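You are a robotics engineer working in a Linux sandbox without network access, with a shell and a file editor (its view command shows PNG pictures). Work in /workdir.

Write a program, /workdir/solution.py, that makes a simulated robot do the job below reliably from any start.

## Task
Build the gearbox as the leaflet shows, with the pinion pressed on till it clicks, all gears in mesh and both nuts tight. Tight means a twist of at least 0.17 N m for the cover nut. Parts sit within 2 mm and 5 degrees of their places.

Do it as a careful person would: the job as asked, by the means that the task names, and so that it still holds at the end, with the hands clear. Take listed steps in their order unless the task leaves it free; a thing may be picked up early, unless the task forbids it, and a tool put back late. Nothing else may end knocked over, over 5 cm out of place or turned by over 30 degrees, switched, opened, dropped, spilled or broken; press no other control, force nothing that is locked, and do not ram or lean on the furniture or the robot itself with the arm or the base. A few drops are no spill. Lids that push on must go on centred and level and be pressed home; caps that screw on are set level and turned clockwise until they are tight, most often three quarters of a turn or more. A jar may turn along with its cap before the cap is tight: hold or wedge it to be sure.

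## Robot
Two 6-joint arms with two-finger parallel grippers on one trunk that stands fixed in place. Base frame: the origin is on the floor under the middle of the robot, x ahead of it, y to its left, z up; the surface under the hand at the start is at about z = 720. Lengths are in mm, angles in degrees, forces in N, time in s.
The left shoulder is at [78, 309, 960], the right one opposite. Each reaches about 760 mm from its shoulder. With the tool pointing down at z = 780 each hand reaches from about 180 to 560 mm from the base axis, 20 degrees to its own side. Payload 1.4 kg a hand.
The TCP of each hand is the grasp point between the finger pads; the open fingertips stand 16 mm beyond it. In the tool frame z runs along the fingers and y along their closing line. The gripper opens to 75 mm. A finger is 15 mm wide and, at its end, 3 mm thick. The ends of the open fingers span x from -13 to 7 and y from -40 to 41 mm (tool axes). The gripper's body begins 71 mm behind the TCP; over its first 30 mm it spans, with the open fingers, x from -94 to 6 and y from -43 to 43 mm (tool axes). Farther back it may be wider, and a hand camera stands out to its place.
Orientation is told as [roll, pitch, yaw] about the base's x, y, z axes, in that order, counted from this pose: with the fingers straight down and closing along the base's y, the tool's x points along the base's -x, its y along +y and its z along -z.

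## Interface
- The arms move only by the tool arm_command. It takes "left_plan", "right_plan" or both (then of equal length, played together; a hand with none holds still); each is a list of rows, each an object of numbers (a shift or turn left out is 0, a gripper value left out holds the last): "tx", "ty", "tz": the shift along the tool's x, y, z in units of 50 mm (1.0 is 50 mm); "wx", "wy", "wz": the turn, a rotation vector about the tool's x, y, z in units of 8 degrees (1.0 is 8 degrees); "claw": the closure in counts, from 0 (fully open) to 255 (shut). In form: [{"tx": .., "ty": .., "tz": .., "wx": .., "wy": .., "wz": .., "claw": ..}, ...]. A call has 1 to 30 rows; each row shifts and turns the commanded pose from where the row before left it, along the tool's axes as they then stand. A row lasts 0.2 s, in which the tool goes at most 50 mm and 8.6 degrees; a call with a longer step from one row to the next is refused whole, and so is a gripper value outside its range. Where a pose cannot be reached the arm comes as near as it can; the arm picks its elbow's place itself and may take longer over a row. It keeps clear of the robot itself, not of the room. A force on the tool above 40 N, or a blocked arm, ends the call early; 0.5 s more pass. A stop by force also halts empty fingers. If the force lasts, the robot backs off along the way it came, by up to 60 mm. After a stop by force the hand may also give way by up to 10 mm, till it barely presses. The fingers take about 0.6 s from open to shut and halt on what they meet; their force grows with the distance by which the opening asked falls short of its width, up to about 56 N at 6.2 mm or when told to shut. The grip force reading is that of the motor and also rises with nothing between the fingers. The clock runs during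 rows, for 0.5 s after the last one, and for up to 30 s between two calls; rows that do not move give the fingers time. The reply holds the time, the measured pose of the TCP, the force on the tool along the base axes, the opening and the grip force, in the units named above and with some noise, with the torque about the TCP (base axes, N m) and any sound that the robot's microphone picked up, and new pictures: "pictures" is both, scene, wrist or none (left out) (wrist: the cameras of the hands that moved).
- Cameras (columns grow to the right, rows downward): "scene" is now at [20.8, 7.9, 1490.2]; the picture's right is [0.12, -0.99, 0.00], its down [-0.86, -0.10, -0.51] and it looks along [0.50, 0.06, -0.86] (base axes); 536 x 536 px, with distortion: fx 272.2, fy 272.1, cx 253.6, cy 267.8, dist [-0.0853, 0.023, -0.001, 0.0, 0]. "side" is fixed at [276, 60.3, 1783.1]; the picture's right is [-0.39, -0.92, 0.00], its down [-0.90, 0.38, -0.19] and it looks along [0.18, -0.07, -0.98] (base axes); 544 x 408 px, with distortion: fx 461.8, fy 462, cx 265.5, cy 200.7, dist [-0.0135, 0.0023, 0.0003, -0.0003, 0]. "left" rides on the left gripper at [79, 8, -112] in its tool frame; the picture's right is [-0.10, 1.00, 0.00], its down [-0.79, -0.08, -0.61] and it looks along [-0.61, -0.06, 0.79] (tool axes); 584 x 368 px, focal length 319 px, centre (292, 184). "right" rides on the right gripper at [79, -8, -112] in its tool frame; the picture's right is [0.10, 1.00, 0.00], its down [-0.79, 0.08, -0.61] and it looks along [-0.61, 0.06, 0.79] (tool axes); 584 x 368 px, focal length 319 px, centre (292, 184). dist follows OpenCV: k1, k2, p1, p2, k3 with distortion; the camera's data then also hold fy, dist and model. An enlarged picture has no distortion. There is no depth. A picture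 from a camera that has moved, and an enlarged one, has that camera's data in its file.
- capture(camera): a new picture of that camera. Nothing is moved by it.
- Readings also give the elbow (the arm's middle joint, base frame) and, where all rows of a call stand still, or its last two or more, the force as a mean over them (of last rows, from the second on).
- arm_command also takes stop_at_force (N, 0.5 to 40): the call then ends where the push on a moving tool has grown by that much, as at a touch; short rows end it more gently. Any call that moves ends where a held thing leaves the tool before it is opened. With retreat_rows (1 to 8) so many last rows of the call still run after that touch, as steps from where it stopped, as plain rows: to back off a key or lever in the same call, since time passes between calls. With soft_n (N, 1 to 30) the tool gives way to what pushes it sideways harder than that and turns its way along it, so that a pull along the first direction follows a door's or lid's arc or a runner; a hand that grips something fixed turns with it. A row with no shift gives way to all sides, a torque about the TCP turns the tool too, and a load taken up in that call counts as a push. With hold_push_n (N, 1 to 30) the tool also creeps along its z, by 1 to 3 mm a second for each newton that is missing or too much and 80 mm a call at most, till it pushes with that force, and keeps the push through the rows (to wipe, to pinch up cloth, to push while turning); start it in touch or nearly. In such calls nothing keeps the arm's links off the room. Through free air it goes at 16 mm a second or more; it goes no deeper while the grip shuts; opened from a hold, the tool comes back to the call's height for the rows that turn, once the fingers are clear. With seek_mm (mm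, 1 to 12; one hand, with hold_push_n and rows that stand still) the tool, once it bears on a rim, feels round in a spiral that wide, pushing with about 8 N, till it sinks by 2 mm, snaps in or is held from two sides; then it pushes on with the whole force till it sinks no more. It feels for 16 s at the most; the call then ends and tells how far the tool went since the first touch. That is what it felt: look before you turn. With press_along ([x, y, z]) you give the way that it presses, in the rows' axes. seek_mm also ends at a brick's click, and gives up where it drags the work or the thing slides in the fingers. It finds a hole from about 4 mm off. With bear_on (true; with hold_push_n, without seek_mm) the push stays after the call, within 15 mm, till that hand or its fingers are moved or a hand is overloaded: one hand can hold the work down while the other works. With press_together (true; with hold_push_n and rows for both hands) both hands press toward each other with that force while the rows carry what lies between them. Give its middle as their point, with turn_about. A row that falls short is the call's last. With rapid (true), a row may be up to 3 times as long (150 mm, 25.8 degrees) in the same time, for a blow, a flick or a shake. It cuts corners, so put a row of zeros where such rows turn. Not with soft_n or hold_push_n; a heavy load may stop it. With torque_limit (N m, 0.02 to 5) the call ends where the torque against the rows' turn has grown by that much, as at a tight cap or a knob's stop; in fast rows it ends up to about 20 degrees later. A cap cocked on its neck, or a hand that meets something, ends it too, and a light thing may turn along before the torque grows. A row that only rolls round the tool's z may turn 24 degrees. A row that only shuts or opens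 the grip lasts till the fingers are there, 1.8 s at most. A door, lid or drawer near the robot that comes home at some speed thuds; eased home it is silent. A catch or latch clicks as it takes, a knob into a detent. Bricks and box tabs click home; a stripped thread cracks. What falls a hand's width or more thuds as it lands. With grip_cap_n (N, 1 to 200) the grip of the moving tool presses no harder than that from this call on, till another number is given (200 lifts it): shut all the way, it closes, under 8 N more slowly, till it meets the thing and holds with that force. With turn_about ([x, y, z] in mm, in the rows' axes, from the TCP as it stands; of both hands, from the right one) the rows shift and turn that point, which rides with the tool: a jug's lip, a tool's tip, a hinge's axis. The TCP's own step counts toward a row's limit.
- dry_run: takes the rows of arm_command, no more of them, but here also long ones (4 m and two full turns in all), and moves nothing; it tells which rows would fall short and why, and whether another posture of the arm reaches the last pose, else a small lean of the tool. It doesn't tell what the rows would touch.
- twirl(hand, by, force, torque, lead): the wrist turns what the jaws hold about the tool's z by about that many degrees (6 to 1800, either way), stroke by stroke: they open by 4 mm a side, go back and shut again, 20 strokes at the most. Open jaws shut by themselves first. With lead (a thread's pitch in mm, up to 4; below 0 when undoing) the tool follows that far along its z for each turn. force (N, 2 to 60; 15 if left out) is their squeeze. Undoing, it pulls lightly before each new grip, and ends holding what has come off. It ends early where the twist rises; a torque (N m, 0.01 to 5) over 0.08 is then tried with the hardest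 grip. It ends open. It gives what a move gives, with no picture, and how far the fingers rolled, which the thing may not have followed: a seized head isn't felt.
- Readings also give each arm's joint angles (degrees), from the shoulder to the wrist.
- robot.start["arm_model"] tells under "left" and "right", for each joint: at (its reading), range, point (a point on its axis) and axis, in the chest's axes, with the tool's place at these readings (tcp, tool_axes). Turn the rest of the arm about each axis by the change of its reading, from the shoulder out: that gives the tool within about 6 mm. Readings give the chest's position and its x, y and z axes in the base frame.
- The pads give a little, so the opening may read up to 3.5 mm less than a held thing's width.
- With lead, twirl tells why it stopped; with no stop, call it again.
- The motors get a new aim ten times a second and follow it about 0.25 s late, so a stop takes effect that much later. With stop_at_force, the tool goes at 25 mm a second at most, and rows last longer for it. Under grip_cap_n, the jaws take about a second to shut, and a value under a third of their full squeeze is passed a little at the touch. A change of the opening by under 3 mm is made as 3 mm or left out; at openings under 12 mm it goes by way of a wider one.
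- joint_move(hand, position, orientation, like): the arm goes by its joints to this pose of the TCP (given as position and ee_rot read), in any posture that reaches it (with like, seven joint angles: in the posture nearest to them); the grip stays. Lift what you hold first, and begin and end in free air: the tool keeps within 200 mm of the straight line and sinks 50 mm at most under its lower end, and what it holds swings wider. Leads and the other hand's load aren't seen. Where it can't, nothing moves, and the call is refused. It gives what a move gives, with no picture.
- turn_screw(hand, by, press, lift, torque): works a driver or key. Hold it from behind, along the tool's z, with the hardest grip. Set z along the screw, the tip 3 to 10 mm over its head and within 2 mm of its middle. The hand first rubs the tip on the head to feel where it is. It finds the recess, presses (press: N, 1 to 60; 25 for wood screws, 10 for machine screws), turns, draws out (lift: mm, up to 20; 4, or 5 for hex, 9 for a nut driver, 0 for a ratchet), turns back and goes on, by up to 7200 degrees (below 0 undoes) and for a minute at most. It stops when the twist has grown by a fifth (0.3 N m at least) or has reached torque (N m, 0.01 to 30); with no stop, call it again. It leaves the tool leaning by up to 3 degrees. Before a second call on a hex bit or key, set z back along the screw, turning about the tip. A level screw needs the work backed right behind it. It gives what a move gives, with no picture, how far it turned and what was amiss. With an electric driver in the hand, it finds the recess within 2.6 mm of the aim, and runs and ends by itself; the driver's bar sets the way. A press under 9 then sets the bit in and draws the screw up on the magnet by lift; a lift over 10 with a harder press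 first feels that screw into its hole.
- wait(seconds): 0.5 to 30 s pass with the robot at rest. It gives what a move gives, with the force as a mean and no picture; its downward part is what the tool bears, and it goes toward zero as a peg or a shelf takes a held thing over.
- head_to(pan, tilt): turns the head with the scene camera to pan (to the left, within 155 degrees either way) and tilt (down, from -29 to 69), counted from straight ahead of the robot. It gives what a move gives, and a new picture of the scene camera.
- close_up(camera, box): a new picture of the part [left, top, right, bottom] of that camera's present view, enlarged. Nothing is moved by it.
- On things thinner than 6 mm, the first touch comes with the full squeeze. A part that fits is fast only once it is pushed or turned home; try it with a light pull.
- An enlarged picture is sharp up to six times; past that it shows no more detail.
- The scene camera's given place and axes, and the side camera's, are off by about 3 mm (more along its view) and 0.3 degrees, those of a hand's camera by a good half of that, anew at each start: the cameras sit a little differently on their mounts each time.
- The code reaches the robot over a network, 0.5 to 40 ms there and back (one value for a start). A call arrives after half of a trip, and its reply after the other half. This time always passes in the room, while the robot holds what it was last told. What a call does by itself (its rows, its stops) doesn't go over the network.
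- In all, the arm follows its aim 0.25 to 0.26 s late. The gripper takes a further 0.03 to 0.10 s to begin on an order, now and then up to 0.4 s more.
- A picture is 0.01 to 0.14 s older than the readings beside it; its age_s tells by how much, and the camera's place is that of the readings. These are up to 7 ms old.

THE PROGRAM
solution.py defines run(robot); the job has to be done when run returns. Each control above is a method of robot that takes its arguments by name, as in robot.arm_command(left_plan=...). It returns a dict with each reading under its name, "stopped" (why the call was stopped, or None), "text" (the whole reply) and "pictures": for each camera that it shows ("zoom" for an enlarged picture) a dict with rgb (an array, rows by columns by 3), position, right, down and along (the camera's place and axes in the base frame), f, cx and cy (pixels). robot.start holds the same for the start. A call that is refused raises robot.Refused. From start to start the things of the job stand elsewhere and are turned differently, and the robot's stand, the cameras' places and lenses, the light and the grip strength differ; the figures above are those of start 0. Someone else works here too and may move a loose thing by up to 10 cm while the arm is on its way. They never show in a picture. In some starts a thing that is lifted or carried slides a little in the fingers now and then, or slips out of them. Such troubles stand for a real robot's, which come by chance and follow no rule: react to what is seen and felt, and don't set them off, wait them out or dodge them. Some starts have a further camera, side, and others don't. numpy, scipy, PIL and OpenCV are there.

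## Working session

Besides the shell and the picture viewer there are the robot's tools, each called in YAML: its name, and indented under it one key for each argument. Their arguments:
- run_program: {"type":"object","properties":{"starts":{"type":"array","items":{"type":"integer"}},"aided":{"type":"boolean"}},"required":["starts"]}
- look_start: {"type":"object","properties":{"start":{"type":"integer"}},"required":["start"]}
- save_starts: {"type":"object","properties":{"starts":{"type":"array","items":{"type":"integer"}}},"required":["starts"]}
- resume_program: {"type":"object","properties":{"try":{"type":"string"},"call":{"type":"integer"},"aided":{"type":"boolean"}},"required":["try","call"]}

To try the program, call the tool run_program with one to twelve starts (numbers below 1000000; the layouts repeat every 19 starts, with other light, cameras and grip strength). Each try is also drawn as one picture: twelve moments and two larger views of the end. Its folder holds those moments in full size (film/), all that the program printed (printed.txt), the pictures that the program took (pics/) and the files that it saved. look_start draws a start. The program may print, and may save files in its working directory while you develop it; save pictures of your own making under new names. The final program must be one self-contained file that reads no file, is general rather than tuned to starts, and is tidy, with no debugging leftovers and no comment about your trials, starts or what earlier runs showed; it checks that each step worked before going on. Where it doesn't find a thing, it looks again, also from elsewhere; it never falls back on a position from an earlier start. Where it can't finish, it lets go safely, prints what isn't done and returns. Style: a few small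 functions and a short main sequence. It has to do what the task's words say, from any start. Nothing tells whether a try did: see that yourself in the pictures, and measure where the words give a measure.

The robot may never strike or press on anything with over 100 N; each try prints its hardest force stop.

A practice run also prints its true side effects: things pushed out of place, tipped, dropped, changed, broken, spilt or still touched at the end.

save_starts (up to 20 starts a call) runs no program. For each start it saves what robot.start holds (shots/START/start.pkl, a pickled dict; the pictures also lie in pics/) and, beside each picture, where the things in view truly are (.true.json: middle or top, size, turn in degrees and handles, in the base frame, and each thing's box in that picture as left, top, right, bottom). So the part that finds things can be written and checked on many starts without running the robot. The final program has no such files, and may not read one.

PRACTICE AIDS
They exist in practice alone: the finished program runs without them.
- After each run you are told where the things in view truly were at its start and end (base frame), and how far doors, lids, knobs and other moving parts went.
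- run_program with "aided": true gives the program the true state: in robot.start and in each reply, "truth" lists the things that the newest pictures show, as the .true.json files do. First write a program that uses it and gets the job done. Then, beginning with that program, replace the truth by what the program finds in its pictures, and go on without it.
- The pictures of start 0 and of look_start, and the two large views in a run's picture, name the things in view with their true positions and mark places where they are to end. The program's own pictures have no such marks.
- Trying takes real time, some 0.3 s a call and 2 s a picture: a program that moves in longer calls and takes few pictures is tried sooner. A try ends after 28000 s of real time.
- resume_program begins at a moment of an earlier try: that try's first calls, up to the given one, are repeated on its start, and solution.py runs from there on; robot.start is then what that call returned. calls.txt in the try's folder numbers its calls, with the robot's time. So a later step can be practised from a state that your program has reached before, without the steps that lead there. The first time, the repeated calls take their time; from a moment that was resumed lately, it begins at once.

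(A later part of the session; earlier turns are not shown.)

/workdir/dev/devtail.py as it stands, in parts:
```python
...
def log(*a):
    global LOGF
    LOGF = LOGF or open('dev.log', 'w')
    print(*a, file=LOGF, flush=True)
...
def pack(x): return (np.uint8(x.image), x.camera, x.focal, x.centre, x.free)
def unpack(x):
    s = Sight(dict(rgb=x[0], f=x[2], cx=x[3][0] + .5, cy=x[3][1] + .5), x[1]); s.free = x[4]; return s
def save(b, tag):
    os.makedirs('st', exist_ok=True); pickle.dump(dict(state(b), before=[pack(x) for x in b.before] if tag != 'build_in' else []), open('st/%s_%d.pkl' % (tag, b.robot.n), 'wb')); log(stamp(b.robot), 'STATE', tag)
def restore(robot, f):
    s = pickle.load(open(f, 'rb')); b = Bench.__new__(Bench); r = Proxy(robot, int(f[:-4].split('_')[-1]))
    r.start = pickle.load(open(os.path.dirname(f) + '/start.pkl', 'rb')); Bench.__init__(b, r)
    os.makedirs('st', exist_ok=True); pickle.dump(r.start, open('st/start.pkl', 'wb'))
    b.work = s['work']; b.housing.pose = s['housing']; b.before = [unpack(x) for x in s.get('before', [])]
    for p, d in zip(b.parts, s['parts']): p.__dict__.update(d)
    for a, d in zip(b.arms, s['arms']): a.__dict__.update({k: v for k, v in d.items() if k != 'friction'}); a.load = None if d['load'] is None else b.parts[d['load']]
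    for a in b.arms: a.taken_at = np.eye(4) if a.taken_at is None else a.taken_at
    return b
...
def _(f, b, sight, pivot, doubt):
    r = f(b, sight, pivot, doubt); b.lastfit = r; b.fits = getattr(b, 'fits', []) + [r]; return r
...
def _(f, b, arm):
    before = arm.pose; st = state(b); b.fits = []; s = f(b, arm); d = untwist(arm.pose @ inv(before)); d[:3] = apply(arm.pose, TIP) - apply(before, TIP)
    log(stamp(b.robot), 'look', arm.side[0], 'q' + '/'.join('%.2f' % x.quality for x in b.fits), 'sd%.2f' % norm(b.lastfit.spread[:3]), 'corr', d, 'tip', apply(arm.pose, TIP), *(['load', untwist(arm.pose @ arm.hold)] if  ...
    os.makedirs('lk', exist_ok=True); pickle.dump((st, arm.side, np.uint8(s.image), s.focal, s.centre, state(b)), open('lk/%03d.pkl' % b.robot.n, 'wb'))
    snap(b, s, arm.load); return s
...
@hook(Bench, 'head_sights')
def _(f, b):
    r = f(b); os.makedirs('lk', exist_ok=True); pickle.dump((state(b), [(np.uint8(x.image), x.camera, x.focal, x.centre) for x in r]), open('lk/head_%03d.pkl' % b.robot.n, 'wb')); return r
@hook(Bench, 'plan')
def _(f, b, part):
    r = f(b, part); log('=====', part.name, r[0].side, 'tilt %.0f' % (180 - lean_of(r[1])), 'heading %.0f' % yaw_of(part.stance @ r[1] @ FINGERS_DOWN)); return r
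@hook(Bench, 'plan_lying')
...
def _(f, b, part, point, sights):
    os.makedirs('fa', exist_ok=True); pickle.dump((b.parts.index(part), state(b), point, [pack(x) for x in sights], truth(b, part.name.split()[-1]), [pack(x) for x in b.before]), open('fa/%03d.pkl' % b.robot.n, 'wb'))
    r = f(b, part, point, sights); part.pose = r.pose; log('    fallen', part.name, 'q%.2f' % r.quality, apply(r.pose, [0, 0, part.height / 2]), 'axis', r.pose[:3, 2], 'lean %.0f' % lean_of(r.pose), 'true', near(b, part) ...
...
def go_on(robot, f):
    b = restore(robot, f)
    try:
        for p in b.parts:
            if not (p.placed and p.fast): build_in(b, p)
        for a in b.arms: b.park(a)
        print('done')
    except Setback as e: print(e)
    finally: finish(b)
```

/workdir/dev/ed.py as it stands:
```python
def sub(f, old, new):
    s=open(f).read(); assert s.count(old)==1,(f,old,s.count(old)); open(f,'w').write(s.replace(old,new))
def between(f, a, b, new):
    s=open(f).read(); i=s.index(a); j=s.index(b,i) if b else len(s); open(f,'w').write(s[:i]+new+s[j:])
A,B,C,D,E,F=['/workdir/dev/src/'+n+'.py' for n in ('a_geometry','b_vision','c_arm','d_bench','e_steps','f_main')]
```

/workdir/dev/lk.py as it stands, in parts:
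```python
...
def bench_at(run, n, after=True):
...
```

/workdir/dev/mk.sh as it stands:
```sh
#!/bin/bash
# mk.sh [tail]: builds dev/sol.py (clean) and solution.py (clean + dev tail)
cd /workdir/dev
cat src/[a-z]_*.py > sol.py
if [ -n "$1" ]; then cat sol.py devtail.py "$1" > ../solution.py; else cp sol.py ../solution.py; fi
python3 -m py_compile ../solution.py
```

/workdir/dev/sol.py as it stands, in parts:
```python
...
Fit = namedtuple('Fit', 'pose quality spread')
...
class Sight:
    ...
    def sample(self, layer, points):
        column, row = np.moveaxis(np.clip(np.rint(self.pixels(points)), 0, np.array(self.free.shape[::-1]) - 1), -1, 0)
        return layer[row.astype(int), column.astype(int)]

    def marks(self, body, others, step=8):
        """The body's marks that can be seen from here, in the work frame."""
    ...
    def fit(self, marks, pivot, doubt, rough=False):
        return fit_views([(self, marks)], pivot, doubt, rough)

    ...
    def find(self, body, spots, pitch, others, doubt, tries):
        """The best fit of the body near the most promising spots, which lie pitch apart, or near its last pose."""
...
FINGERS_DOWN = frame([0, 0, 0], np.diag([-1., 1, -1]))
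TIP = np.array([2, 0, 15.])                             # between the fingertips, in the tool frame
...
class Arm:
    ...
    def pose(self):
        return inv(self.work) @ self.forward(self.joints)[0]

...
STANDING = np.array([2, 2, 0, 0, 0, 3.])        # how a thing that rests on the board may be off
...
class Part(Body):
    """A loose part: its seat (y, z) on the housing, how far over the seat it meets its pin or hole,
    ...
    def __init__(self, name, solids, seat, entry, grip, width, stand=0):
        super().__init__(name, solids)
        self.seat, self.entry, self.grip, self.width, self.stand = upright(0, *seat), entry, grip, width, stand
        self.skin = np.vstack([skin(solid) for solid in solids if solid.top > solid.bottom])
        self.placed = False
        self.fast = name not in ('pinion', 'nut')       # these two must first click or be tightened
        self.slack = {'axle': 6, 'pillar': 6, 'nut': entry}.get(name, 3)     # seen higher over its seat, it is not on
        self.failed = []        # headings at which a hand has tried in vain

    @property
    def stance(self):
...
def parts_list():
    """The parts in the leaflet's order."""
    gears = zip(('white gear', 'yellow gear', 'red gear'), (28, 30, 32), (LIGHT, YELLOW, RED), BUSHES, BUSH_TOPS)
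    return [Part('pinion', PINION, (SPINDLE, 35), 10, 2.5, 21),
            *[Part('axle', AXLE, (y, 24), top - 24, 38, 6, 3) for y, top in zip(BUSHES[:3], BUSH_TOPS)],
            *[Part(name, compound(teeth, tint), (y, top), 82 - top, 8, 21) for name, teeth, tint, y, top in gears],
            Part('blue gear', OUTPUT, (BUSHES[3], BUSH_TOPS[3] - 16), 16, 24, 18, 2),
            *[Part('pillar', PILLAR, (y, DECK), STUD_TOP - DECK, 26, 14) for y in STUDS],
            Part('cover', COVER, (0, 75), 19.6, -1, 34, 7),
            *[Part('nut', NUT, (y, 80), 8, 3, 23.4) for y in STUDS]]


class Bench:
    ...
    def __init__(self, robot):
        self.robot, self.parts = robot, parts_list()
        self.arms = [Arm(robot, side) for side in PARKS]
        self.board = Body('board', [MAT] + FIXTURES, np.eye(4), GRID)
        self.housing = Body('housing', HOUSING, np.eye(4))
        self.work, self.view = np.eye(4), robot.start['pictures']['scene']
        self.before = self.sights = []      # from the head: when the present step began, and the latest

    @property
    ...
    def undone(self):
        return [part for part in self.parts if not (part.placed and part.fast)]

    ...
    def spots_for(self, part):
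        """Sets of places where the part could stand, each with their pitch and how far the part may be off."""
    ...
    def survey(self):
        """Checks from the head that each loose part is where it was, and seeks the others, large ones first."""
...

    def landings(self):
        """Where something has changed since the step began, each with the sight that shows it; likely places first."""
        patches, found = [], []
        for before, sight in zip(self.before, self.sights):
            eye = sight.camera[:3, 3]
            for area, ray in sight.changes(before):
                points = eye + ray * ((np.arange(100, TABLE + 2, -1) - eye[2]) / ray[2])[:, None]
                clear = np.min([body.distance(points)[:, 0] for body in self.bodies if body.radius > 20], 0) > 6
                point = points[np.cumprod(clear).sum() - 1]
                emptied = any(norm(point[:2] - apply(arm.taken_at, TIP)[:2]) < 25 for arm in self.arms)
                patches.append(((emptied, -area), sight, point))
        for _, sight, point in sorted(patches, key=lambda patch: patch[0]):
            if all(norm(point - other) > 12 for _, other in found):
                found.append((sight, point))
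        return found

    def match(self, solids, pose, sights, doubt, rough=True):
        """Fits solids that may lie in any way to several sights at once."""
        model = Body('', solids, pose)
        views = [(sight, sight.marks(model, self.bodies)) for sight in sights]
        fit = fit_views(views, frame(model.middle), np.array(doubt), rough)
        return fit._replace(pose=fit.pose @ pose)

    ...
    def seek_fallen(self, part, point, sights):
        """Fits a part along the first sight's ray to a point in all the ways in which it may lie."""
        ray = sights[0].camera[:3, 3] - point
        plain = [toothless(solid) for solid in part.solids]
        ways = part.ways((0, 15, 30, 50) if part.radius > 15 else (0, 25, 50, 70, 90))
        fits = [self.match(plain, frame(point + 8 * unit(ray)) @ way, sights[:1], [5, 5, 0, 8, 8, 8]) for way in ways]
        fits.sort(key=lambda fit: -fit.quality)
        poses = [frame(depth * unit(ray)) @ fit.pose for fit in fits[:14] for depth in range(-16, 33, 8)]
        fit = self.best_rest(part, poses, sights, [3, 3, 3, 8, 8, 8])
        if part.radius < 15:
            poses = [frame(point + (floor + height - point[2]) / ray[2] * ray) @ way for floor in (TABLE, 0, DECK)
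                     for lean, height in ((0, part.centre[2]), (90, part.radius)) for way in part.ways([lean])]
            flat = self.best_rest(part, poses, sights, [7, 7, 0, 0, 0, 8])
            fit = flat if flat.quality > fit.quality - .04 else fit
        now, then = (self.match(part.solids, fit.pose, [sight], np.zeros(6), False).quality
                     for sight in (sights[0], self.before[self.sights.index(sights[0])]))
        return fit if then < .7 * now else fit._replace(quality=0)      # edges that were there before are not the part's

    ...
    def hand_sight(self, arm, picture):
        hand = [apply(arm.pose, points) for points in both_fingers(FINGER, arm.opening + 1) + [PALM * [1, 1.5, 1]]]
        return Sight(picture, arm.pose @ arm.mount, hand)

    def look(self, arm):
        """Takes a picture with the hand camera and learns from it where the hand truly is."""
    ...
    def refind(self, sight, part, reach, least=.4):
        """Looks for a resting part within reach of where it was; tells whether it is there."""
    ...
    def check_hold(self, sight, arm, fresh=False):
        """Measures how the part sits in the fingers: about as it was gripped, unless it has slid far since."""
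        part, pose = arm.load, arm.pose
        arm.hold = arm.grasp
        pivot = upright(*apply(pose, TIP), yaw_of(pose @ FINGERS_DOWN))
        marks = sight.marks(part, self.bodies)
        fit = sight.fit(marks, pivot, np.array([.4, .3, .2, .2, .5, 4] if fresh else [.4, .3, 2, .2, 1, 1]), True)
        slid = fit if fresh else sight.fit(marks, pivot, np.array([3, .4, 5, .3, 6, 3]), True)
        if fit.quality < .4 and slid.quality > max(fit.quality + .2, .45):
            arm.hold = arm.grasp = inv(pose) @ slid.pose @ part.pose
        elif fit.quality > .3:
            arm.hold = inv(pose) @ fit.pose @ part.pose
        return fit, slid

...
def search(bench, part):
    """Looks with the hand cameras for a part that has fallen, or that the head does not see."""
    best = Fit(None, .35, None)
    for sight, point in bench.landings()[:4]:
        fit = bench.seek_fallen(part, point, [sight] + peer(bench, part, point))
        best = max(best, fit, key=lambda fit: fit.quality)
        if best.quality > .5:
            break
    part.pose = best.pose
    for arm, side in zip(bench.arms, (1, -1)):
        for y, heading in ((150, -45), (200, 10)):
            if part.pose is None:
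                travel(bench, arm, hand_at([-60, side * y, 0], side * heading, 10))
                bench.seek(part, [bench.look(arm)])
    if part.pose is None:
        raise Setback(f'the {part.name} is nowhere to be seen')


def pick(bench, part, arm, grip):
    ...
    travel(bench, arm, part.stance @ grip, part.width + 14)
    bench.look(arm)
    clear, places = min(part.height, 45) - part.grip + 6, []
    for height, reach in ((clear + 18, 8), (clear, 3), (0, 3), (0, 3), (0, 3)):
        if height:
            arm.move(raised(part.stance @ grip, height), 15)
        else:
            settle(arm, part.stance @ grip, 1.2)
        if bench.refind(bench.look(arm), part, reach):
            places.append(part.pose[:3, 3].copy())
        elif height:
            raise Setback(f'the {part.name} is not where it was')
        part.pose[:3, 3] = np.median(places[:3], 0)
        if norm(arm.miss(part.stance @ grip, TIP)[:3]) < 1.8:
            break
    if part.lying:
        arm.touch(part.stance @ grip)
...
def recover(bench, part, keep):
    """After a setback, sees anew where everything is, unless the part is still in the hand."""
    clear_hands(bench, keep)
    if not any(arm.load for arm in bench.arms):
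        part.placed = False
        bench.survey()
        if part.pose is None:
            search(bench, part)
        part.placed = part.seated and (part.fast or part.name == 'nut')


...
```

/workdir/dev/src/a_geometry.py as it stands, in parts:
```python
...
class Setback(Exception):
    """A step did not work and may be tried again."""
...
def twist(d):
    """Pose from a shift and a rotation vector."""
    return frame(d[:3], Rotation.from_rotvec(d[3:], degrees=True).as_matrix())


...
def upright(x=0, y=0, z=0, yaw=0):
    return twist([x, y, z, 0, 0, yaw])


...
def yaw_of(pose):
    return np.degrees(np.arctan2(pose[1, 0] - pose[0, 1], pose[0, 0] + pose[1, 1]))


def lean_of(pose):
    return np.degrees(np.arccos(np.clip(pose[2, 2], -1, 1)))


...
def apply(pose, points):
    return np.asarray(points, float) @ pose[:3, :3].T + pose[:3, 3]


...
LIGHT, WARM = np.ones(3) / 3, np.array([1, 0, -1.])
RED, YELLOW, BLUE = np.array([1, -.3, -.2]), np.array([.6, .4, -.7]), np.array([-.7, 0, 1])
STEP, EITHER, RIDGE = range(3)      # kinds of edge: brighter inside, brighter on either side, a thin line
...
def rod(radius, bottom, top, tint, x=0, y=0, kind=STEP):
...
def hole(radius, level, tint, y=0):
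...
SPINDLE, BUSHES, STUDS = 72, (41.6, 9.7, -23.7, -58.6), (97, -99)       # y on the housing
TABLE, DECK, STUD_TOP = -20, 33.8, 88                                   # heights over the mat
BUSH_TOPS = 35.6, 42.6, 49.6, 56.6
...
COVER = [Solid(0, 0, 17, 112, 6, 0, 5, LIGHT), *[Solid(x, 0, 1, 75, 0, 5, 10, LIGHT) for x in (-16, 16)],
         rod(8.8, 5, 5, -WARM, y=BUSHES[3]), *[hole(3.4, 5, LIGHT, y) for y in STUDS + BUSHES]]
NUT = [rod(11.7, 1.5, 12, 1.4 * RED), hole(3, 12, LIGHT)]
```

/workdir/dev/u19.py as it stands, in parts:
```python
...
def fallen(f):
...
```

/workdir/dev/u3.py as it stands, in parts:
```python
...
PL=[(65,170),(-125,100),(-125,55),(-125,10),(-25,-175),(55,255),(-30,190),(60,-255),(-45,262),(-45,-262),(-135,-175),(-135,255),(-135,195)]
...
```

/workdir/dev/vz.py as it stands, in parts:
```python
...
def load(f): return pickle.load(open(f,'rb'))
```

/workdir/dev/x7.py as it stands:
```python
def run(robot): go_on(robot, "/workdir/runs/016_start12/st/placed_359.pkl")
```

```bash
cd /workdir/dev; python3 - <<'E'
from ed import *
sub(A,"NUT = [rod(11.7, 1.5, 12, 1.4 * RED), hole(3, 12, LIGHT)]","NUT = [rod(11.5, 2.2, 12, CRIMSON), hole(2.8, 12, LIGHT)]")
sub(A,"RED, YELLOW, BLUE = np.array([1, -.3, -.2]), np.array([.6, .4, -.7]), np.array([-.7, 0, 1])","RED, CRIMSON, YELLOW, BLUE = np.array([[1, -.3, -.2], [1, -1.5, 0], [.6, .4, -.7], [-.7, 0, 1]])")
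sub(D,"slid = fit if fresh else sight.fit(marks, pivot, np.array([3, .4, 5, .3, 6, 3]), True)","slid = fit if fresh else sight.fit(marks, pivot, np.array([.4, .3, 5, .2, 6, 1]), True)")
sub(D,"if fit.quality < .4 and slid.quality > max(fit.quality + .2, .45):","if slid.quality > max(fit.quality + .15, .5):")
E
./mk.sh x0.py; cat > v4.py <<'E'
from lk import *
import re,glob,sys
cases=[]
for f in sorted(glob.glob('../runs/032*/dev.log')):
    run=f.split('/')[2]; n=None; step=None
    for l in open(f):
        m=re.match(r'\[(\d+) \d+\] look',l)
        if m: n=int(m[1])
        if l.startswith('-- '): step=l[3:].split()[0]
        m=re.search(r'hold q.* true \((.*?)\)',l)
        if m and step in ('offer','enter','lower'): cases.append((run,n,step,np.array(m[1].split(','),float)))
res={}
part=int(sys.argv[1])
for run,n,step,t in cases[part::2]:
    b,a,s,pic=bench_at(run,n); g=a.grasp.copy()
    if run=='032_start204' and a.load.name=='nut' and step!='offer' or run=='032_start207' and a.load.name=='nut' and n>560 and step!='offer': continue
    true=a.pose@g; pivot=upright(*apply(a.pose,TIP),yaw_of(a.pose@FINGERS_DOWN))
    for name,d in [('none',[0]*6)]+([('z3',[0,0,3,0,0,0]),('z6',[0,0,6,0,0,0]),('z10',[0,0,10,0,0,0]),('r6',[0,0,0,0,6,0]),('r-12',[0,0,0,0,-12,0])] if step=='offer' else []):
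        a.grasp=a.hold=inv(a.pose)@pivot@twist(d)@inv(pivot)@true; g0=a.grasp; s=b.hand_sight(a,pic); b.check_hold(s,a); now=a.pose@a.hold
        res.setdefault((a.load.name.split()[-1],name),[]).append([norm((now-true)[:2,3]),abs((now-true)[2,3]),lean_of(inv(true)@now),a.grasp is not g0])
for k,v in sorted(res.items()):
    v=np.array(v); print(k,len(v),'xy med %.1f max %.1f  z med %.1f max %.1f  lean med %.1f max %.1f slid %d'%(np.median(v[:,0]),v[:,0].max(),np.median(v[:,1]),v[:,1].max(),np.median(v[:,2]),v[:,2].max(),v[:,3].sum()))
E
export OMP_NUM_THREADS=1; (python3 v4.py 0 > /tmp/a0 2>&1 &  python3 v4.py 1 > /tmp/a1 2>&1; wait); paste -d'\n' /tmp/a0 /tmp/a1 | cut -c1-120
```

```text
('axle', 'none') 28 xy med 0.3 max 1.2  z med 0.3 max 3.3  lean med 0.3 max 1.4 slid 0
('axle', 'none') 29 xy med 0.2 max 1.0  z med 0.3 max 2.7  lean med 0.1 max 1.3 slid 0
('axle', 'r-12') 10 xy med 8.1 max 8.3  z med 3.2 max 3.9  lean med 11.6 max 11.9 slid 1
('axle', 'r-12') 8 xy med 7.9 max 8.4  z med 2.8 max 3.9  lean med 11.6 max 11.7 slid 2
('axle', 'r6') 10 xy med 3.5 max 4.9  z med 1.2 max 2.9  lean med 5.2 max 7.0 slid 2
('axle', 'r6') 8 xy med 2.7 max 5.0  z med 1.4 max 3.7  lean med 3.9 max 7.1 slid 4
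('axle', 'z10') 10 xy med 0.1 max 0.3  z med 9.5 max 12.1  lean med 0.1 max 0.4 slid 0
('axle', 'z10') 8 xy med 0.1 max 0.3  z med 9.2 max 12.0  lean med 0.1 max 0.2 slid 1
('axle', 'z3') 10 xy med 0.3 max 0.7  z med 0.5 max 3.0  lean med 0.2 max 0.8 slid 0
('axle', 'z3') 8 xy med 0.4 max 1.3  z med 0.2 max 1.6  lean med 0.4 max 1.7 slid 0
('axle', 'z6') 10 xy med 0.3 max 2.3  z med 3.3 max 6.0  lean med 0.3 max 3.8 slid 1
('axle', 'z6') 8 xy med 1.4 max 2.8  z med 2.3 max 3.3  lean med 1.8 max 4.5 slid 2
('cover', 'none') 14 xy med 0.2 max 0.4  z med 0.2 max 0.9  lean med 0.7 max 2.7 slid 0
('cover', 'none') 16 xy med 0.2 max 0.3  z med 0.2 max 0.4  lean med 0.5 max 1.6 slid 0
('cover', 'r-12') 2 xy med 0.2 max 0.2  z med 0.1 max 0.2  lean med 0.3 max 0.4 slid 2
('cover', 'r-12') 5 xy med 0.1 max 0.4  z med 0.2 max 2.1  lean med 0.3 max 12.0 slid 4
('cover', 'r6') 2 xy med 0.2 max 0.3  z med 0.2 max 0.4  lean med 0.1 max 0.2 slid 0
('cover', 'r6') 5 xy med 0.2 max 0.4  z med 0.0 max 0.4  lean med 0.2 max 1.6 slid 1
('cover', 'z10') 2 xy med 0.1 max 0.3  z med 5.1 max 10.0  lean med 0.1 max 0.3 slid 1
('cover', 'z10') 5 xy med 0.1 max 0.4  z med 0.1 max 0.5  lean med 0.1 max 1.1 slid 5
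('cover', 'z3') 2 xy med 0.0 max 0.1  z med 0.1 max 0.1  lean med 0.1 max 0.1 slid 0
('cover', 'z3') 5 xy med 0.2 max 0.2  z med 0.2 max 0.4  lean med 0.1 max 1.2 slid 0
('cover', 'z6') 2 xy med 0.1 max 0.2  z med 0.1 max 0.1  lean med 0.1 max 0.2 slid 0
('cover', 'z6') 5 xy med 0.2 max 0.2  z med 0.2 max 0.3  lean med 0.1 max 1.2 slid 0
('gear', 'none') 40 xy med 0.2 max 0.5  z med 0.3 max 1.0  lean med 0.4 max 0.9 slid 0
('gear', 'none') 41 xy med 0.2 max 0.5  z med 0.3 max 1.0  lean med 0.4 max 1.2 slid 0
('gear', 'r-12') 11 xy med 0.2 max 2.5  z med 0.3 max 2.7  lean med 0.7 max 12.0 slid 8
('gear', 'r-12') 13 xy med 0.3 max 2.3  z med 0.3 max 1.9  lean med 0.8 max 11.9 slid 12
('gear', 'r6') 11 xy med 1.0 max 1.6  z med 0.2 max 0.5  lean med 4.0 max 5.2 slid 0
('gear', 'r6') 13 xy med 1.0 max 2.2  z med 0.1 max 0.7  lean med 3.4 max 4.6 slid 0
('gear', 'z10') 11 xy med 0.1 max 0.3  z med 5.9 max 10.0  lean med 0.0 max 1.6 slid 5
('gear', 'z10') 13 xy med 0.1 max 0.3  z med 0.7 max 13.3  lean med 0.4 max 1.1 slid 7
('gear', 'z3') 11 xy med 0.2 max 0.4  z med 0.4 max 1.0  lean med 0.4 max 0.8 slid 0
('gear', 'z3') 13 xy med 0.2 max 0.3  z med 0.4 max 0.7  lean med 0.4 max 0.7 slid 0
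('gear', 'z6') 11 xy med 0.4 max 0.4  z med 0.6 max 1.1  lean med 0.4 max 0.8 slid 0
('gear', 'z6') 13 xy med 0.3 max 0.4  z med 0.5 max 0.8  lean med 0.4 max 0.7 slid 0
('nut', 'none') 12 xy med 0.1 max 0.2  z med 0.1 max 0.7  lean med 0.3 max 1.0 slid 0
('nut', 'none') 10 xy med 0.1 max 0.1  z med 0.1 max 0.3  lean med 0.3 max 0.7 slid 0
('nut', 'r-12') 8 xy med 0.1 max 0.3  z med 0.2 max 0.7  lean med 2.3 max 3.2 slid 8
('nut', 'r-12') 4 xy med 0.1 max 0.1  z med 0.1 max 0.5  lean med 0.4 max 2.0 slid 4
('nut', 'r6') 8 xy med 0.5 max 0.6  z med 0.1 max 0.8  lean med 5.3 max 5.8 slid 3
('nut', 'r6') 4 xy med 0.3 max 0.5  z med 0.2 max 0.4  lean med 3.2 max 5.7 slid 2
('nut', 'z10') 8 xy med 0.2 max 0.4  z med 0.4 max 1.1  lean med 2.0 max 3.6 slid 8
('nut', 'z10') 4 xy med 0.2 max 0.3  z med 0.3 max 0.8  lean med 1.3 max 2.5 slid 4
('nut', 'z3') 8 xy med 0.1 max 0.2  z med 0.2 max 0.9  lean med 0.2 max 0.9 slid 0
('nut', 'z3') 4 xy med 0.1 max 0.1  z med 0.0 max 0.1  lean med 0.1 max 0.3 slid 0
('nut', 'z6') 8 xy med 0.2 max 0.2  z med 0.5 max 1.0  lean med 0.2 max 0.9 slid 0
('nut', 'z6') 4 xy med 0.1 max 0.1  z med 0.1 max 0.3  lean med 0.1 max 0.3 slid 0
('pillar', 'none') 21 xy med 0.2 max 2.0  z med 0.5 max 2.6  lean med 0.4 max 3.8 slid 1
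('pillar', 'none') 19 xy med 0.2 max 0.5  z med 0.4 max 1.0  lean med 0.3 max 0.8 slid 0
('pillar', 'r-12') 8 xy med 3.3 max 6.2  z med 2.3 max 5.3  lean med 7.2 max 12.3 slid 4
('pillar', 'r-12') 4 xy med 0.4 max 6.0  z med 0.4 max 1.7  lean med 0.8 max 11.9 slid 3
('pillar', 'r6') 8 xy med 2.5 max 3.4  z med 0.7 max 3.4  lean med 5.4 max 6.8 slid 2
('pillar', 'r6') 4 xy med 2.4 max 3.1  z med 0.6 max 2.5  lean med 5.4 max 6.1 slid 1
('pillar', 'z10') 8 xy med 2.7 max 4.7  z med 2.3 max 9.3  lean med 8.0 max 13.6 slid 7
('pillar', 'z10') 4 xy med 0.3 max 1.4  z med 1.1 max 11.6  lean med 0.9 max 4.5 slid 3
('pillar', 'z3') 8 xy med 0.3 max 0.4  z med 0.5 max 1.2  lean med 0.4 max 0.7 slid 0
('pillar', 'z3') 4 xy med 0.3 max 0.4  z med 0.2 max 0.9  lean med 0.4 max 0.8 slid 0
('pillar', 'z6') 8 xy med 0.3 max 2.9  z med 1.0 max 6.0  lean med 0.3 max 7.3 slid 2
('pillar', 'z6') 4 xy med 0.4 max 0.4  z med 1.2 max 4.5  lean med 0.4 max 0.4 slid 0
('pinion', 'none') 11 xy med 0.1 max 0.5  z med 0.3 max 0.9  lean med 0.4 max 6.7 slid 1
('pinion', 'none') 8 xy med 0.0 max 0.1  z med 0.2 max 0.6  lean med 0.4 max 0.7 slid 0
('pinion', 'r-12') 5 xy med 0.3 max 1.0  z med 0.2 max 2.1  lean med 3.3 max 11.8 slid 4
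('pinion', 'r-12') 1 xy med 1.1 max 1.1  z med 1.8 max 1.8  lean med 11.8 max 11.8 slid 0
('pinion', 'r6') 5 xy med 0.5 max 0.6  z med 0.4 max 0.8  lean med 6.0 max 6.3 slid 1
('pinion', 'r6') 1 xy med 0.6 max 0.6  z med 0.2 max 0.2  lean med 6.3 max 6.3 slid 0
('pinion', 'z10') 5 xy med 0.3 max 0.6  z med 1.4 max 1.7  lean med 3.6 max 6.2 slid 5
('pinion', 'z10') 1 xy med 0.0 max 0.0  z med 10.0 max 10.0  lean med 0.0 max 0.0 slid 0
('pinion', 'z3') 5 xy med 0.1 max 0.3  z med 0.3 max 1.2  lean med 0.3 max 6.6 slid 1
('pinion', 'z3') 1 xy med 0.1 max 0.1  z med 0.0 max 0.0  lean med 0.3 max 0.3 slid 0
('pinion', 'z6') 5 xy med 0.2 max 0.3  z med 0.5 max 0.7  lean med 0.1 max 0.4 slid 0
('pinion', 'z6') 1 xy med 0.1 max 0.1  z med 1.4 max 1.4  lean med 7.8 max 7.8 slid 1
```

```bash
cd /workdir/dev; python3 - <<'E'
from ed import *
sub(D,"if slid.quality > max(fit.quality + .15, .5):","if slid.quality > max(fit.quality + .2, .5):")
sub(D,"for floor in (TABLE, 0, DECK)","for floor in (TABLE, 0, DECK, LID)")
sub(A,"TABLE, DECK, STUD_TOP = -20, 33.8, 88                                   #","TABLE, DECK, LID, STUD_TOP = -20, 33.8, 80, 88                          #")
sub(D,"Part('cover', COVER, (0, 75), 19.6","Part('cover', COVER, (0, LID - 5), 19.6")
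sub(D,"NUT, (y, 80), 8","NUT, (y, LID), 8")
sub(F,'''        part.placed = False
        bench.survey()
        if part.pose is None:
            search(bench, part)
''','''        part.placed, last = False, part.pose
        bench.survey()
        if part.pose is None or last is not None and not part.mounted and norm((part.pose - last)[:3, 3]) < 15:
            search(bench, part)         # the head sees it nowhere, or just where the hand has failed
''')
sub(E,'''    best = Fit(None, .35, None)
    for sight, point in bench.landings()[:4]:''','''    best, part.pose = Fit(part.pose, .35, None), None
    for sight, point in bench.landings()[:4]:''')
sub(E,'''    """Looks with the hand cameras for a part that has fallen, or that the head does not see."""''','''    """Looks with the hand cameras for a part that may have fallen."""''')
sub(E,"if bench.refind(bench.look(arm), part, reach):","if bench.refind(bench.look(arm), part, reach, .3 if places else .4):")
E
cat u3.py | head -40; ls ../runs/032_start204/st | grep recover
```

```text
import sys,time,glob; sys.path.insert(0,'/workdir/dev')
from lk import *
from vz import load
np.set_printoptions(precision=1,suppress=True,linewidth=160)
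PL=[(65,170),(-125,100),(-125,55),(-125,10),(-25,-175),(55,255),(-30,190),(60,-255),(-45,262),(-45,-262),(-135,-175),(-135,255),(-135,195)]
def head(f):
    d=f.split('/lk/')[0]; b=Bench(types.SimpleNamespace(start=load(d+'/st/start.pkl'))); st,S=load(f); b.work=st['work']
    for p,x in zip(b.parts,st['parts']): p.__dict__.update(x)
    return b,[Sight(dict(rgb=im,f=f,cx=c[0]+.5,cy=c[1]+.5),cam) for im,cam,f,c in S]
def cases():
    for s in (1,3,4,7,11,15):
        r=types.SimpleNamespace(start=load(f'../shots/{s}/start.pkl'));P=load(f'../runs/007_start{s}/head.pkl')
        r.close_up=lambda **k:dict(pictures=dict(zoom=P.pop(0)))
        b=Bench(r); b.find_board(); yield s,b,b.head_sights()
    for d in sorted(glob.glob('/workdir/runs/0[2-9]*')):
        f=sorted(glob.glob(d+'/lk/head_00*'))
        if f: yield (d[-11:],*head(f[0]))
if __name__=='__main__':
  for s,b,S in cases():
    t=time.time(); b.park=lambda a:0; b.head_sights=lambda:S; b.survey(); out=[]
    for p,x in zip(b.parts,PL):
        if p.pose is None: out.append(p.name[:4]+' NONE'); continue
        tq=max(y.fit(y.marks(p,b.bodies),p.pose,STANDING*.2).quality for y in S); fq=0
        keep=p.pose; q=Part(p.name,p.solids,(0,0),0,0,0,p.stand)
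        for y in S:
            spots,pitch=b.spots_for(q,y)
            if len(spots): fq=max(fq,y.find(q,spots,pitch,b.bodies,STANDING*pitch/2,4).quality)
        out.append('%s %.1f %.2f/%.2f'%(p.name[:3],norm(p.pose[:2,3]-x),tq,fq))
    print(s,round(time.time()-t),'|'.join(out),flush=True)
recover_129.pkl
recover_459.pkl
recover_466.pkl
recover_474.pkl
recover_484.pkl
recover_492.pkl
recover_500.pkl
recover_508.pkl
```

```bash
cd /workdir/dev; ./mk.sh x0.py; cat > v5.py <<'E'
from u3 import *
for k,(s,b,S) in enumerate(cases()):
    if k%2!=int(sys.argv[1]): continue
    for p in b.parts: p.pose=None
    b.park=lambda a:0; b.head_sights=lambda:S; b.survey(); out=[]
    for p in b.parts:
        if p.pose is None: out.append(p.name+' NONE'); continue
        d=min(norm(p.pose[:2,3]-x) for x,o in zip(PL,b.parts) if o.name==p.name)
        if p.name=='nut' or d>2:
            tq=max(y.fit(y.marks(p,b.bodies),p.pose,STANDING*.2).quality for y in S); out.append('%s %.1f q%.2f'%(p.name,d,tq))
    q=parts_list()[-1]; fq=0
    for spots,pitch,doubt in b.spots_for(q):
        for y in S:
            seen=spots[y.sample(y.free,spots[:,:3]+[0,0,12])>0]; fq=max(fq,y.find(q,seen,pitch,b.bodies,doubt,4).quality)
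    print(s,out,'false %.2f'%fq,flush=True)
E
export OMP_NUM_THREADS=1; (python3 v5.py 0 > /tmp/a0 2>&1 &  python3 v5.py 1 > /tmp/a1 2>&1; wait); cat /tmp/a0 /tmp/a1
```

```text
1 ['nut 0.1 q0.84', 'nut 0.1 q0.83'] false 0.23
4 ['nut 0.1 q0.82', 'nut 0.1 q0.79'] false 0.20
11 ['nut 0.2 q0.82', 'nut 0.1 q0.81'] false 0.25
026_start19 ['nut 0.1 q0.85', 'nut 0.1 q0.84'] false 0.23
026_start22 ['nut 0.1 q0.85', 'nut 0.1 q0.84'] false 0.20
27_start100 ['nut 0.1 q0.83', 'nut 0.1 q0.83'] false 0.19
28_start101 ['nut 0.1 q0.81', 'nut 0.1 q0.80'] false 0.28
031_start12 ['nut 0.1 q0.81', 'nut 0.1 q0.76'] false 0.20
32_start200 ['nut 0.1 q0.84', 'nut 0.2 q0.80'] false 0.34
32_start204 ['nut 0.1 q0.82', 'nut 0.2 q0.79'] false 0.19
32_start207 ['nut 0.1 q0.83', 'nut 0.1 q0.80'] false 0.20
3 ['nut 0.1 q0.83', 'nut 0.1 q0.83'] false 0.25
7 ['nut 0.1 q0.82', 'nut 0.1 q0.82'] false 0.29
15 ['nut 0.1 q0.82', 'nut 0.1 q0.82'] false 0.22
026_start21 ['nut 0.1 q0.79', 'nut 0.2 q0.76'] false 0.19
026_start26 ['nut 0.1 q0.83', 'nut 0.1 q0.81'] false 0.21
27_start103 ['nut 0.1 q0.84', 'nut 0.1 q0.83'] false 0.20
28_start107 ['nut 0.1 q0.81', 'nut 0.1 q0.78'] false 0.18
/031_start3 ['nut 0.1 q0.83', 'nut 0.1 q0.83'] false 0.28
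32_start203 ['nut 0.1 q0.86', 'nut 0.1 q0.81'] false 0.20
32_start206 ['nut 0.1 q0.82', 'nut 0.1 q0.81'] false 0.29
32_start208 ['nut 0.0 q0.85', 'nut 0.1 q0.83'] false 0.26
```

```bash
cd /workdir/dev; echo "def run(robot): go_on(robot, '/workdir/runs/032_start204/st/recover_459.pkl')" > x7.py; ./mk.sh x7.py; sed -n 455,462p ../runs/032_start204/calls.txt | cut -c1-100
```

```text
455 579.5 s arm_command
456 580.7 s arm_command
457 581.8 s arm_command
458 583.9 s arm_command
459 583.9 s capture
460 587.8 s arm_command
461 587.8 s close_up
462 588.0 s close_up
```

resume_program:
  try: "032_start204"
  call: 459
  aided: true

```text
start 204: the program ran to its end; ended at 698 s after 65 calls; force stops 0; side effects: none; picture: runs/033_start204/film.png
truly, at the start (base frame, mm): gear axle middle [272.0, 90.0, 772.0], turned -90.0 degrees; gear axle middle [272.0, 45.0, 772.0], turned -90.0 degrees; gear axle middle [272.0, 0.0, 772.0], turned -90.0 degrees; white gear middle [372.0, -185.0, 748.0], turned -90.0 degrees; yellow gear middle [452.0, 245.0, 748.0], turned -90.0 degrees; red gear middle [367.0, 180.0, 748.0], turned -90.0 degrees; blue output gear middle [457.0, -265.0, 769.0], turned -90.0 degrees; cover pillar middle [352.0, 252.0, 760.0], turned -90.0 degrees; cover pillar middle [352.0, -272.0, 760.0], turned -90.0 degrees; bearing cover middle [262.0, -185.0, 752.0], turned -90.0 degrees; motor pinion middle [462.0, 160.0, 746.0], turned -90.0 degrees; cover nut middle [262.0, 245.0, 746.0], turned -90.0 degrees; cover nut middle [262.0, 185.0, 746.0], turned -90.0 degrees; motor spindle middle [397.0, 62.0, 779.0], turned to 0.0 degrees (shut 0.0, open 360.0); motor housing middle [397.0, -10.0, 784.0], turned -90.0 degrees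; grey work board middle [357.0, -10.0, 739.0], turned -90.0 degrees
truly, at the end (base frame, mm): gear axle middle [397.0, 32.0, 793.0], turned -83.0 degrees; gear axle middle [397.0, 0.0, 793.0], turned -107.0 degrees; gear axle middle [397.0, -34.0, 793.0], turned -107.0 degrees; white gear middle [397.0, 32.0, 784.0], turned -59.0 degrees; yellow gear middle [397.0, 0.0, 791.0], turned -165.0 degrees; red gear middle [397.0, -34.0, 798.0], turned -120.0 degrees; blue output gear middle [397.0, -68.0, 808.0], turned -59.0 degrees; cover pillar middle [397.0, 87.0, 794.0], turned -111.0 degrees; cover pillar middle [397.0, -109.0, 794.0], turned -6.0 degrees; bearing cover middle [397.0, -10.0, 820.0], turned -90.0 degrees; motor pinion middle [397.0, 62.0, 781.0], turned -124.0 degrees; cover nut middle [392.0, 93.0, 832.0], turned -113.0 degrees; cover nut middle [262.0, 185.0, 746.0], turned -90.0 degrees; motor housing middle [397.0, -10.0, 784.0], turned -90.0 degrees; grey work board middle [357.0, -10.0, 739.0], turned -90.0 degrees; gearbox leaflet middle [706.0, -11.0, 853.0], turned -88.0 degrees
truly, parts that move: motor spindle turns from 0 (shut) to 360 (open) degrees: 0 at the start, -1.4 to 12.6 on the way, 5.9 at the end
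Setback with the nut: the nut is not where it was.
Setback with the nut: the nut is not where it was.
Setback with the nut: the nut is not where it was.
Setback with the nut: the nut is not where it was.
Setback with the nut: the nut is not where it was.
Setback with the nut: the nut is not where it was.
Setback with the nut: the nut is not where it was.
Setback with the nut: the nut is not where it was.
the nut could not be built in
```

```bash
cd /workdir/runs/033_start204; grep -v " move n\|STATE" dev.log | sed 's/corr \[[^]]*\]//; s/  */ /g' | cut -c1-190 | head -50; ls lk fa 2>&1 | head -40
```

```text
-- build_in
 refind nut q0.24 [ 0.07 97.17 87.59 -0. 0. 4.84] NOT THERE
 seek nut [ 43.48 117.28 0. 0. 0. 0.07]
-- fetch
===== nut left tilt 10 heading 10
-- pick
[464 595] look l q0.91 sd0.29 tip [ 45.11 116.85 117.11]
[466 597] look l q0.82 sd0.30 tip [ 44.46 117.05 38.37]
 refind nut q0.32 [ 52.65 110.01 0. -0. -0. 0.1 ] NOT THERE
SETBACK in pick the nut is not where it was
-- recover
-- search
 landings []
-- fetch
===== nut left tilt 10 heading 10
-- pick
[472 609] look l q0.91 sd0.34 tip [ 41.96 119.34 117.52]
[474 611] look l q0.83 sd0.24 tip [ 44.01 116.77 36.96]
 refind nut q0.31 [ 46. 109.45 0. 0. 0. 0.15] NOT THERE
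SETBACK in pick the nut is not where it was
-- recover
-- search
 landings []
-- fetch
===== nut left tilt 10 heading 10
-- pick
[480 623] look l q0.91 sd0.30 tip [ 45. 119.5 112.45]
[482 625] look l q0.81 sd0.28 tip [ 43.89 117.54 37.96]
 refind nut q0.32 [ 53.89 110.26 0. 0. -0. 0.31] NOT THERE
SETBACK in pick the nut is not where it was
-- recover
-- search
 landings []
-- fetch
===== nut left tilt 10 heading 10
-- pick
[488 637] look l q0.90 sd0.31 tip [ 43.7 117.55 114.13]
[490 639] look l q0.82 sd0.30 tip [ 46.8 116.77 38.34]
 refind nut q0.38 [ 54.13 111.58 0. -0. 0. 0.36] NOT THERE
SETBACK in pick the nut is not where it was
-- recover
-- search
 landings []
-- fetch
===== nut left tilt 10 heading 10
-- pick
[496 651] look l q0.90 sd0.31 tip [ 45.05 118.58 115.11]
[498 653] look l q0.83 sd0.30 tip [ 45.5 116.37 36.33]
 refind nut q0.30 [ 54.12 112.52 0. -0. -0. 0.41] NOT THERE
SETBACK in pick the nut is not where it was
ls: cannot access 'fa': No such file or directory
lk:
464.pkl
466.pkl
472.pkl
474.pkl
480.pkl
482.pkl
488.pkl
490.pkl
496.pkl
498.pkl
504.pkl
506.pkl
508.pkl
514.pkl
516.pkl
522.pkl
524.pkl
head_462.pkl
head_470.pkl
head_478.pkl
head_486.pkl
head_494.pkl
head_502.pkl
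head_512.pkl
head_520.pkl
```

```bash
cd /workdir/dev; grep -n "before" src/*.py | cut -c1-170; python3 - <<'E'
from ed import *
sub(D,"        self.before = self.sights = []      # from the head: when the present step began, and the latest\n","        self.sights = []        # the latest from the head\n")
sub(D,"        self.failed = []        # headings at which a hand has tried in vain\n","        self.failed = []        # headings at which a hand has tried in vain\n        self.before = []        # the head's sights when it last stood waiting\n")
sub(D,'''    def landings(self):
        """Where something has changed since the step began, each with the sight that shows it; likely places first."""''','''    def take_stock(self):
        self.survey()
        for part in self.parts:
            if part.pose is not None:
                part.before = self.sights

    def landings(self, part):
        """Where something has changed since the part stood waiting, with the sights that show it; likely places first."""''')
sub(D,"zip(self.before, self.sights)","zip(part.before, self.sights)")
sub(D,"self.before[self.sights.index(sights[0])]","part.before[self.sights.index(sights[0])]")
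sub(E,"bench.landings()[:4]","bench.landings(part)[:4]")
sub(F,'''                bench.survey()
                bench.before = bench.sights
''','''                bench.take_stock()
''')
T='devtail.py'
sub(T,"before=[pack(x) for x in b.before] if tag != 'build_in' else []","before=[pack(x) for x in b.undone[0].before] if tag != 'build_in' else []")
sub(T,"; b.before = [unpack(x) for x in s.get('before', [])]\n    for p, d in zip(b.parts, s['parts']): p.__dict__.update(d)","\n    for p, d in zip(b.parts, s['parts']): p.__dict__.update(d, before=[unpack(x) for x in s.get('before', [])])")
sub(T,"def _(f, b):\n    r = f(b); log('    landings'","def _(f, b, part):\n    r = f(b, part); log('    landings'")
sub(T,"[pack(x) for x in b.before]), open('fa/","[pack(x) for x in part.before]), open('fa/")
sub(T,'''    b = restore(robot, f)
    try:
''','''    b = restore(robot, f)
    if 'build_in' not in f:
        def once():
            del b.take_stock
            if 'recover' in f: raise Setback('resumed')
        b.take_stock = once
    try:
''')
E
./mk.sh x7.py; cat u19.py
```

```text
src/b_vision.py:69:    def changes(self, before):
src/b_vision.py:71:        now, then = (np.log(cv2.GaussianBlur(sight.image, (0, 0), 1) + 15) for sight in (self, before))
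src/b_vision.py:149:        before, peak, after = (strength[rows, i + k] for k in range(3))
src/b_vision.py:150:        offset = steps[i] + np.clip(.5 * (after - before) / np.maximum(2 * peak - before - after, 1e-6), -.5, .5)
src/d_bench.py:89:        self.before = self.sights = []      # from the head: when the present step began, and the latest
src/d_bench.py:187:        for before, sight in zip(self.before, self.sights):
src/d_bench.py:189:            for area, ray in sight.changes(before):
src/d_bench.py:242:                     for sight in (sights[0], self.before[self.sights.index(sights[0])]))
src/d_bench.py:243:        return fit if then < .7 * now else fit._replace(quality=0)      # edges that were there before are not the part's
src/f_main.py:35:                bench.before = bench.sights
from u3 import *
def unpack(x):
    s=Sight(dict(rgb=x[0],f=x[2],cx=x[3][0]+.5,cy=x[3][1]+.5),x[1]); s.free=x[4]; return s
def fallen(f):
    d=f.split('/fa/')[0]; b=Bench(types.SimpleNamespace(start=load(d+'/st/start.pkl'))); i,st,p,S,T,B=load(f); b.work=st['work']
    for q,x in zip(b.parts,st['parts']): q.__dict__.update(x)
    for a,x in zip(b.arms,st['arms']): a.__dict__.update(x)
    S=[unpack(x) for x in S]; B=[unpack(x) for x in B]; k=int(np.argmin([norm(x.centre-S[0].centre) for x in B])); b.before=[B[k]]; b.sights=[S[0]]
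    return b,b.parts[i],p,S,T
if __name__=='__main__':
  ims=[]
  for f in sorted(sum([glob.glob('/workdir/runs/%s*/fa/*.pkl'%r) for r in sys.argv[1:]],[])):
    b,part,p,S,T=fallen(f); fit=b.seek_fallen(part,p,S); c=apply(fit.pose,[0,0,part.height/2])
    q=[b.match(part.solids,fit.pose,[s],np.zeros(6),False).quality for s in b.before+S]
    print(f[14:],part.name,'q%.2f'%fit.quality,c,'lean %.0f'%lean_of(fit.pose),'per view',np.round(q,2).tolist(),min(T,key=lambda t:norm(np.array(t[1:3])-c[:2]))[1:] if T else '',flush=True)
    part.pose=fit.pose; ims+=[crop(s,[s.marks(part,b.bodies)],c,50,1.6) for s in (S*3)[:3]]
  sheet(ims,9)
```

resume_program:
  try: "032_start204"
  call: 459
  aided: true

```text
start 204: the program ran to its end; ended at 987 s after 154 calls; force stops 0; side effects: none; picture: runs/034_start204/film.png
truly, at the start (base frame, mm): gear axle middle [272.0, 90.0, 772.0], turned -90.0 degrees; gear axle middle [272.0, 45.0, 772.0], turned -90.0 degrees; gear axle middle [272.0, 0.0, 772.0], turned -90.0 degrees; white gear middle [372.0, -185.0, 748.0], turned -90.0 degrees; yellow gear middle [452.0, 245.0, 748.0], turned -90.0 degrees; red gear middle [367.0, 180.0, 748.0], turned -90.0 degrees; blue output gear middle [457.0, -265.0, 769.0], turned -90.0 degrees; cover pillar middle [352.0, 252.0, 760.0], turned -90.0 degrees; cover pillar middle [352.0, -272.0, 760.0], turned -90.0 degrees; bearing cover middle [262.0, -185.0, 752.0], turned -90.0 degrees; motor pinion middle [462.0, 160.0, 746.0], turned -90.0 degrees; cover nut middle [262.0, 245.0, 746.0], turned -90.0 degrees; cover nut middle [262.0, 185.0, 746.0], turned -90.0 degrees; motor spindle middle [397.0, 62.0, 779.0], turned to 0.0 degrees (shut 0.0,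 open 360.0); motor housing middle [397.0, -10.0, 784.0], turned -90.0 degrees; grey work board middle [357.0, -10.0, 739.0], turned -90.0 degrees
truly, at the end (base frame, mm): gear axle middle [397.0, 31.0, 793.0], turned -83.0 degrees; gear axle middle [397.0, 0.0, 793.0], turned -107.0 degrees; gear axle middle [397.0, -34.0, 793.0], turned -107.0 degrees; white gear middle [397.0, 32.0, 784.0], turned -60.0 degrees; yellow gear middle [397.0, 0.0, 791.0], turned -164.0 degrees; red gear middle [397.0, -34.0, 798.0], turned -120.0 degrees; blue output gear middle [397.0, -68.0, 808.0], turned -59.0 degrees; cover pillar middle [397.0, 87.0, 794.0], turned -111.0 degrees; bearing cover middle [397.0, -10.0, 820.0], turned -90.0 degrees; motor pinion middle [397.0, 62.0, 781.0], turned -124.0 degrees; cover nut middle [394.0, 93.0, 832.0], turned -115.0 degrees; cover nut middle [262.0, 185.0, 746.0], turned -90.0 degrees; motor housing middle [397.0, -10.0, 784.0], turned -90.0 degrees; grey work board middle [357.0, -10.0, 739.0], turned -90.0 degrees; gearbox leaflet middle [706.0, -11.0, 853.0], turned -88.0 degrees
truly, parts that move: motor spindle turns from 0 (shut) to 360 (open) degrees: 0 at the start, 0 to 0 on the way, 0 at the end
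Setback with the nut: resumed.
Setback with the nut: the nut is not where it was.
Setback with the nut: the left hand fell short.
Setback with the nut: the nut is not where it was.
Setback with the nut: the nut is not where it was.
Setback with the nut: the nut is not where it was.
Setback with the nut: the nut is not where it was.
Setback with the nut: the nut is not where it was.
the nut could not be built in
```

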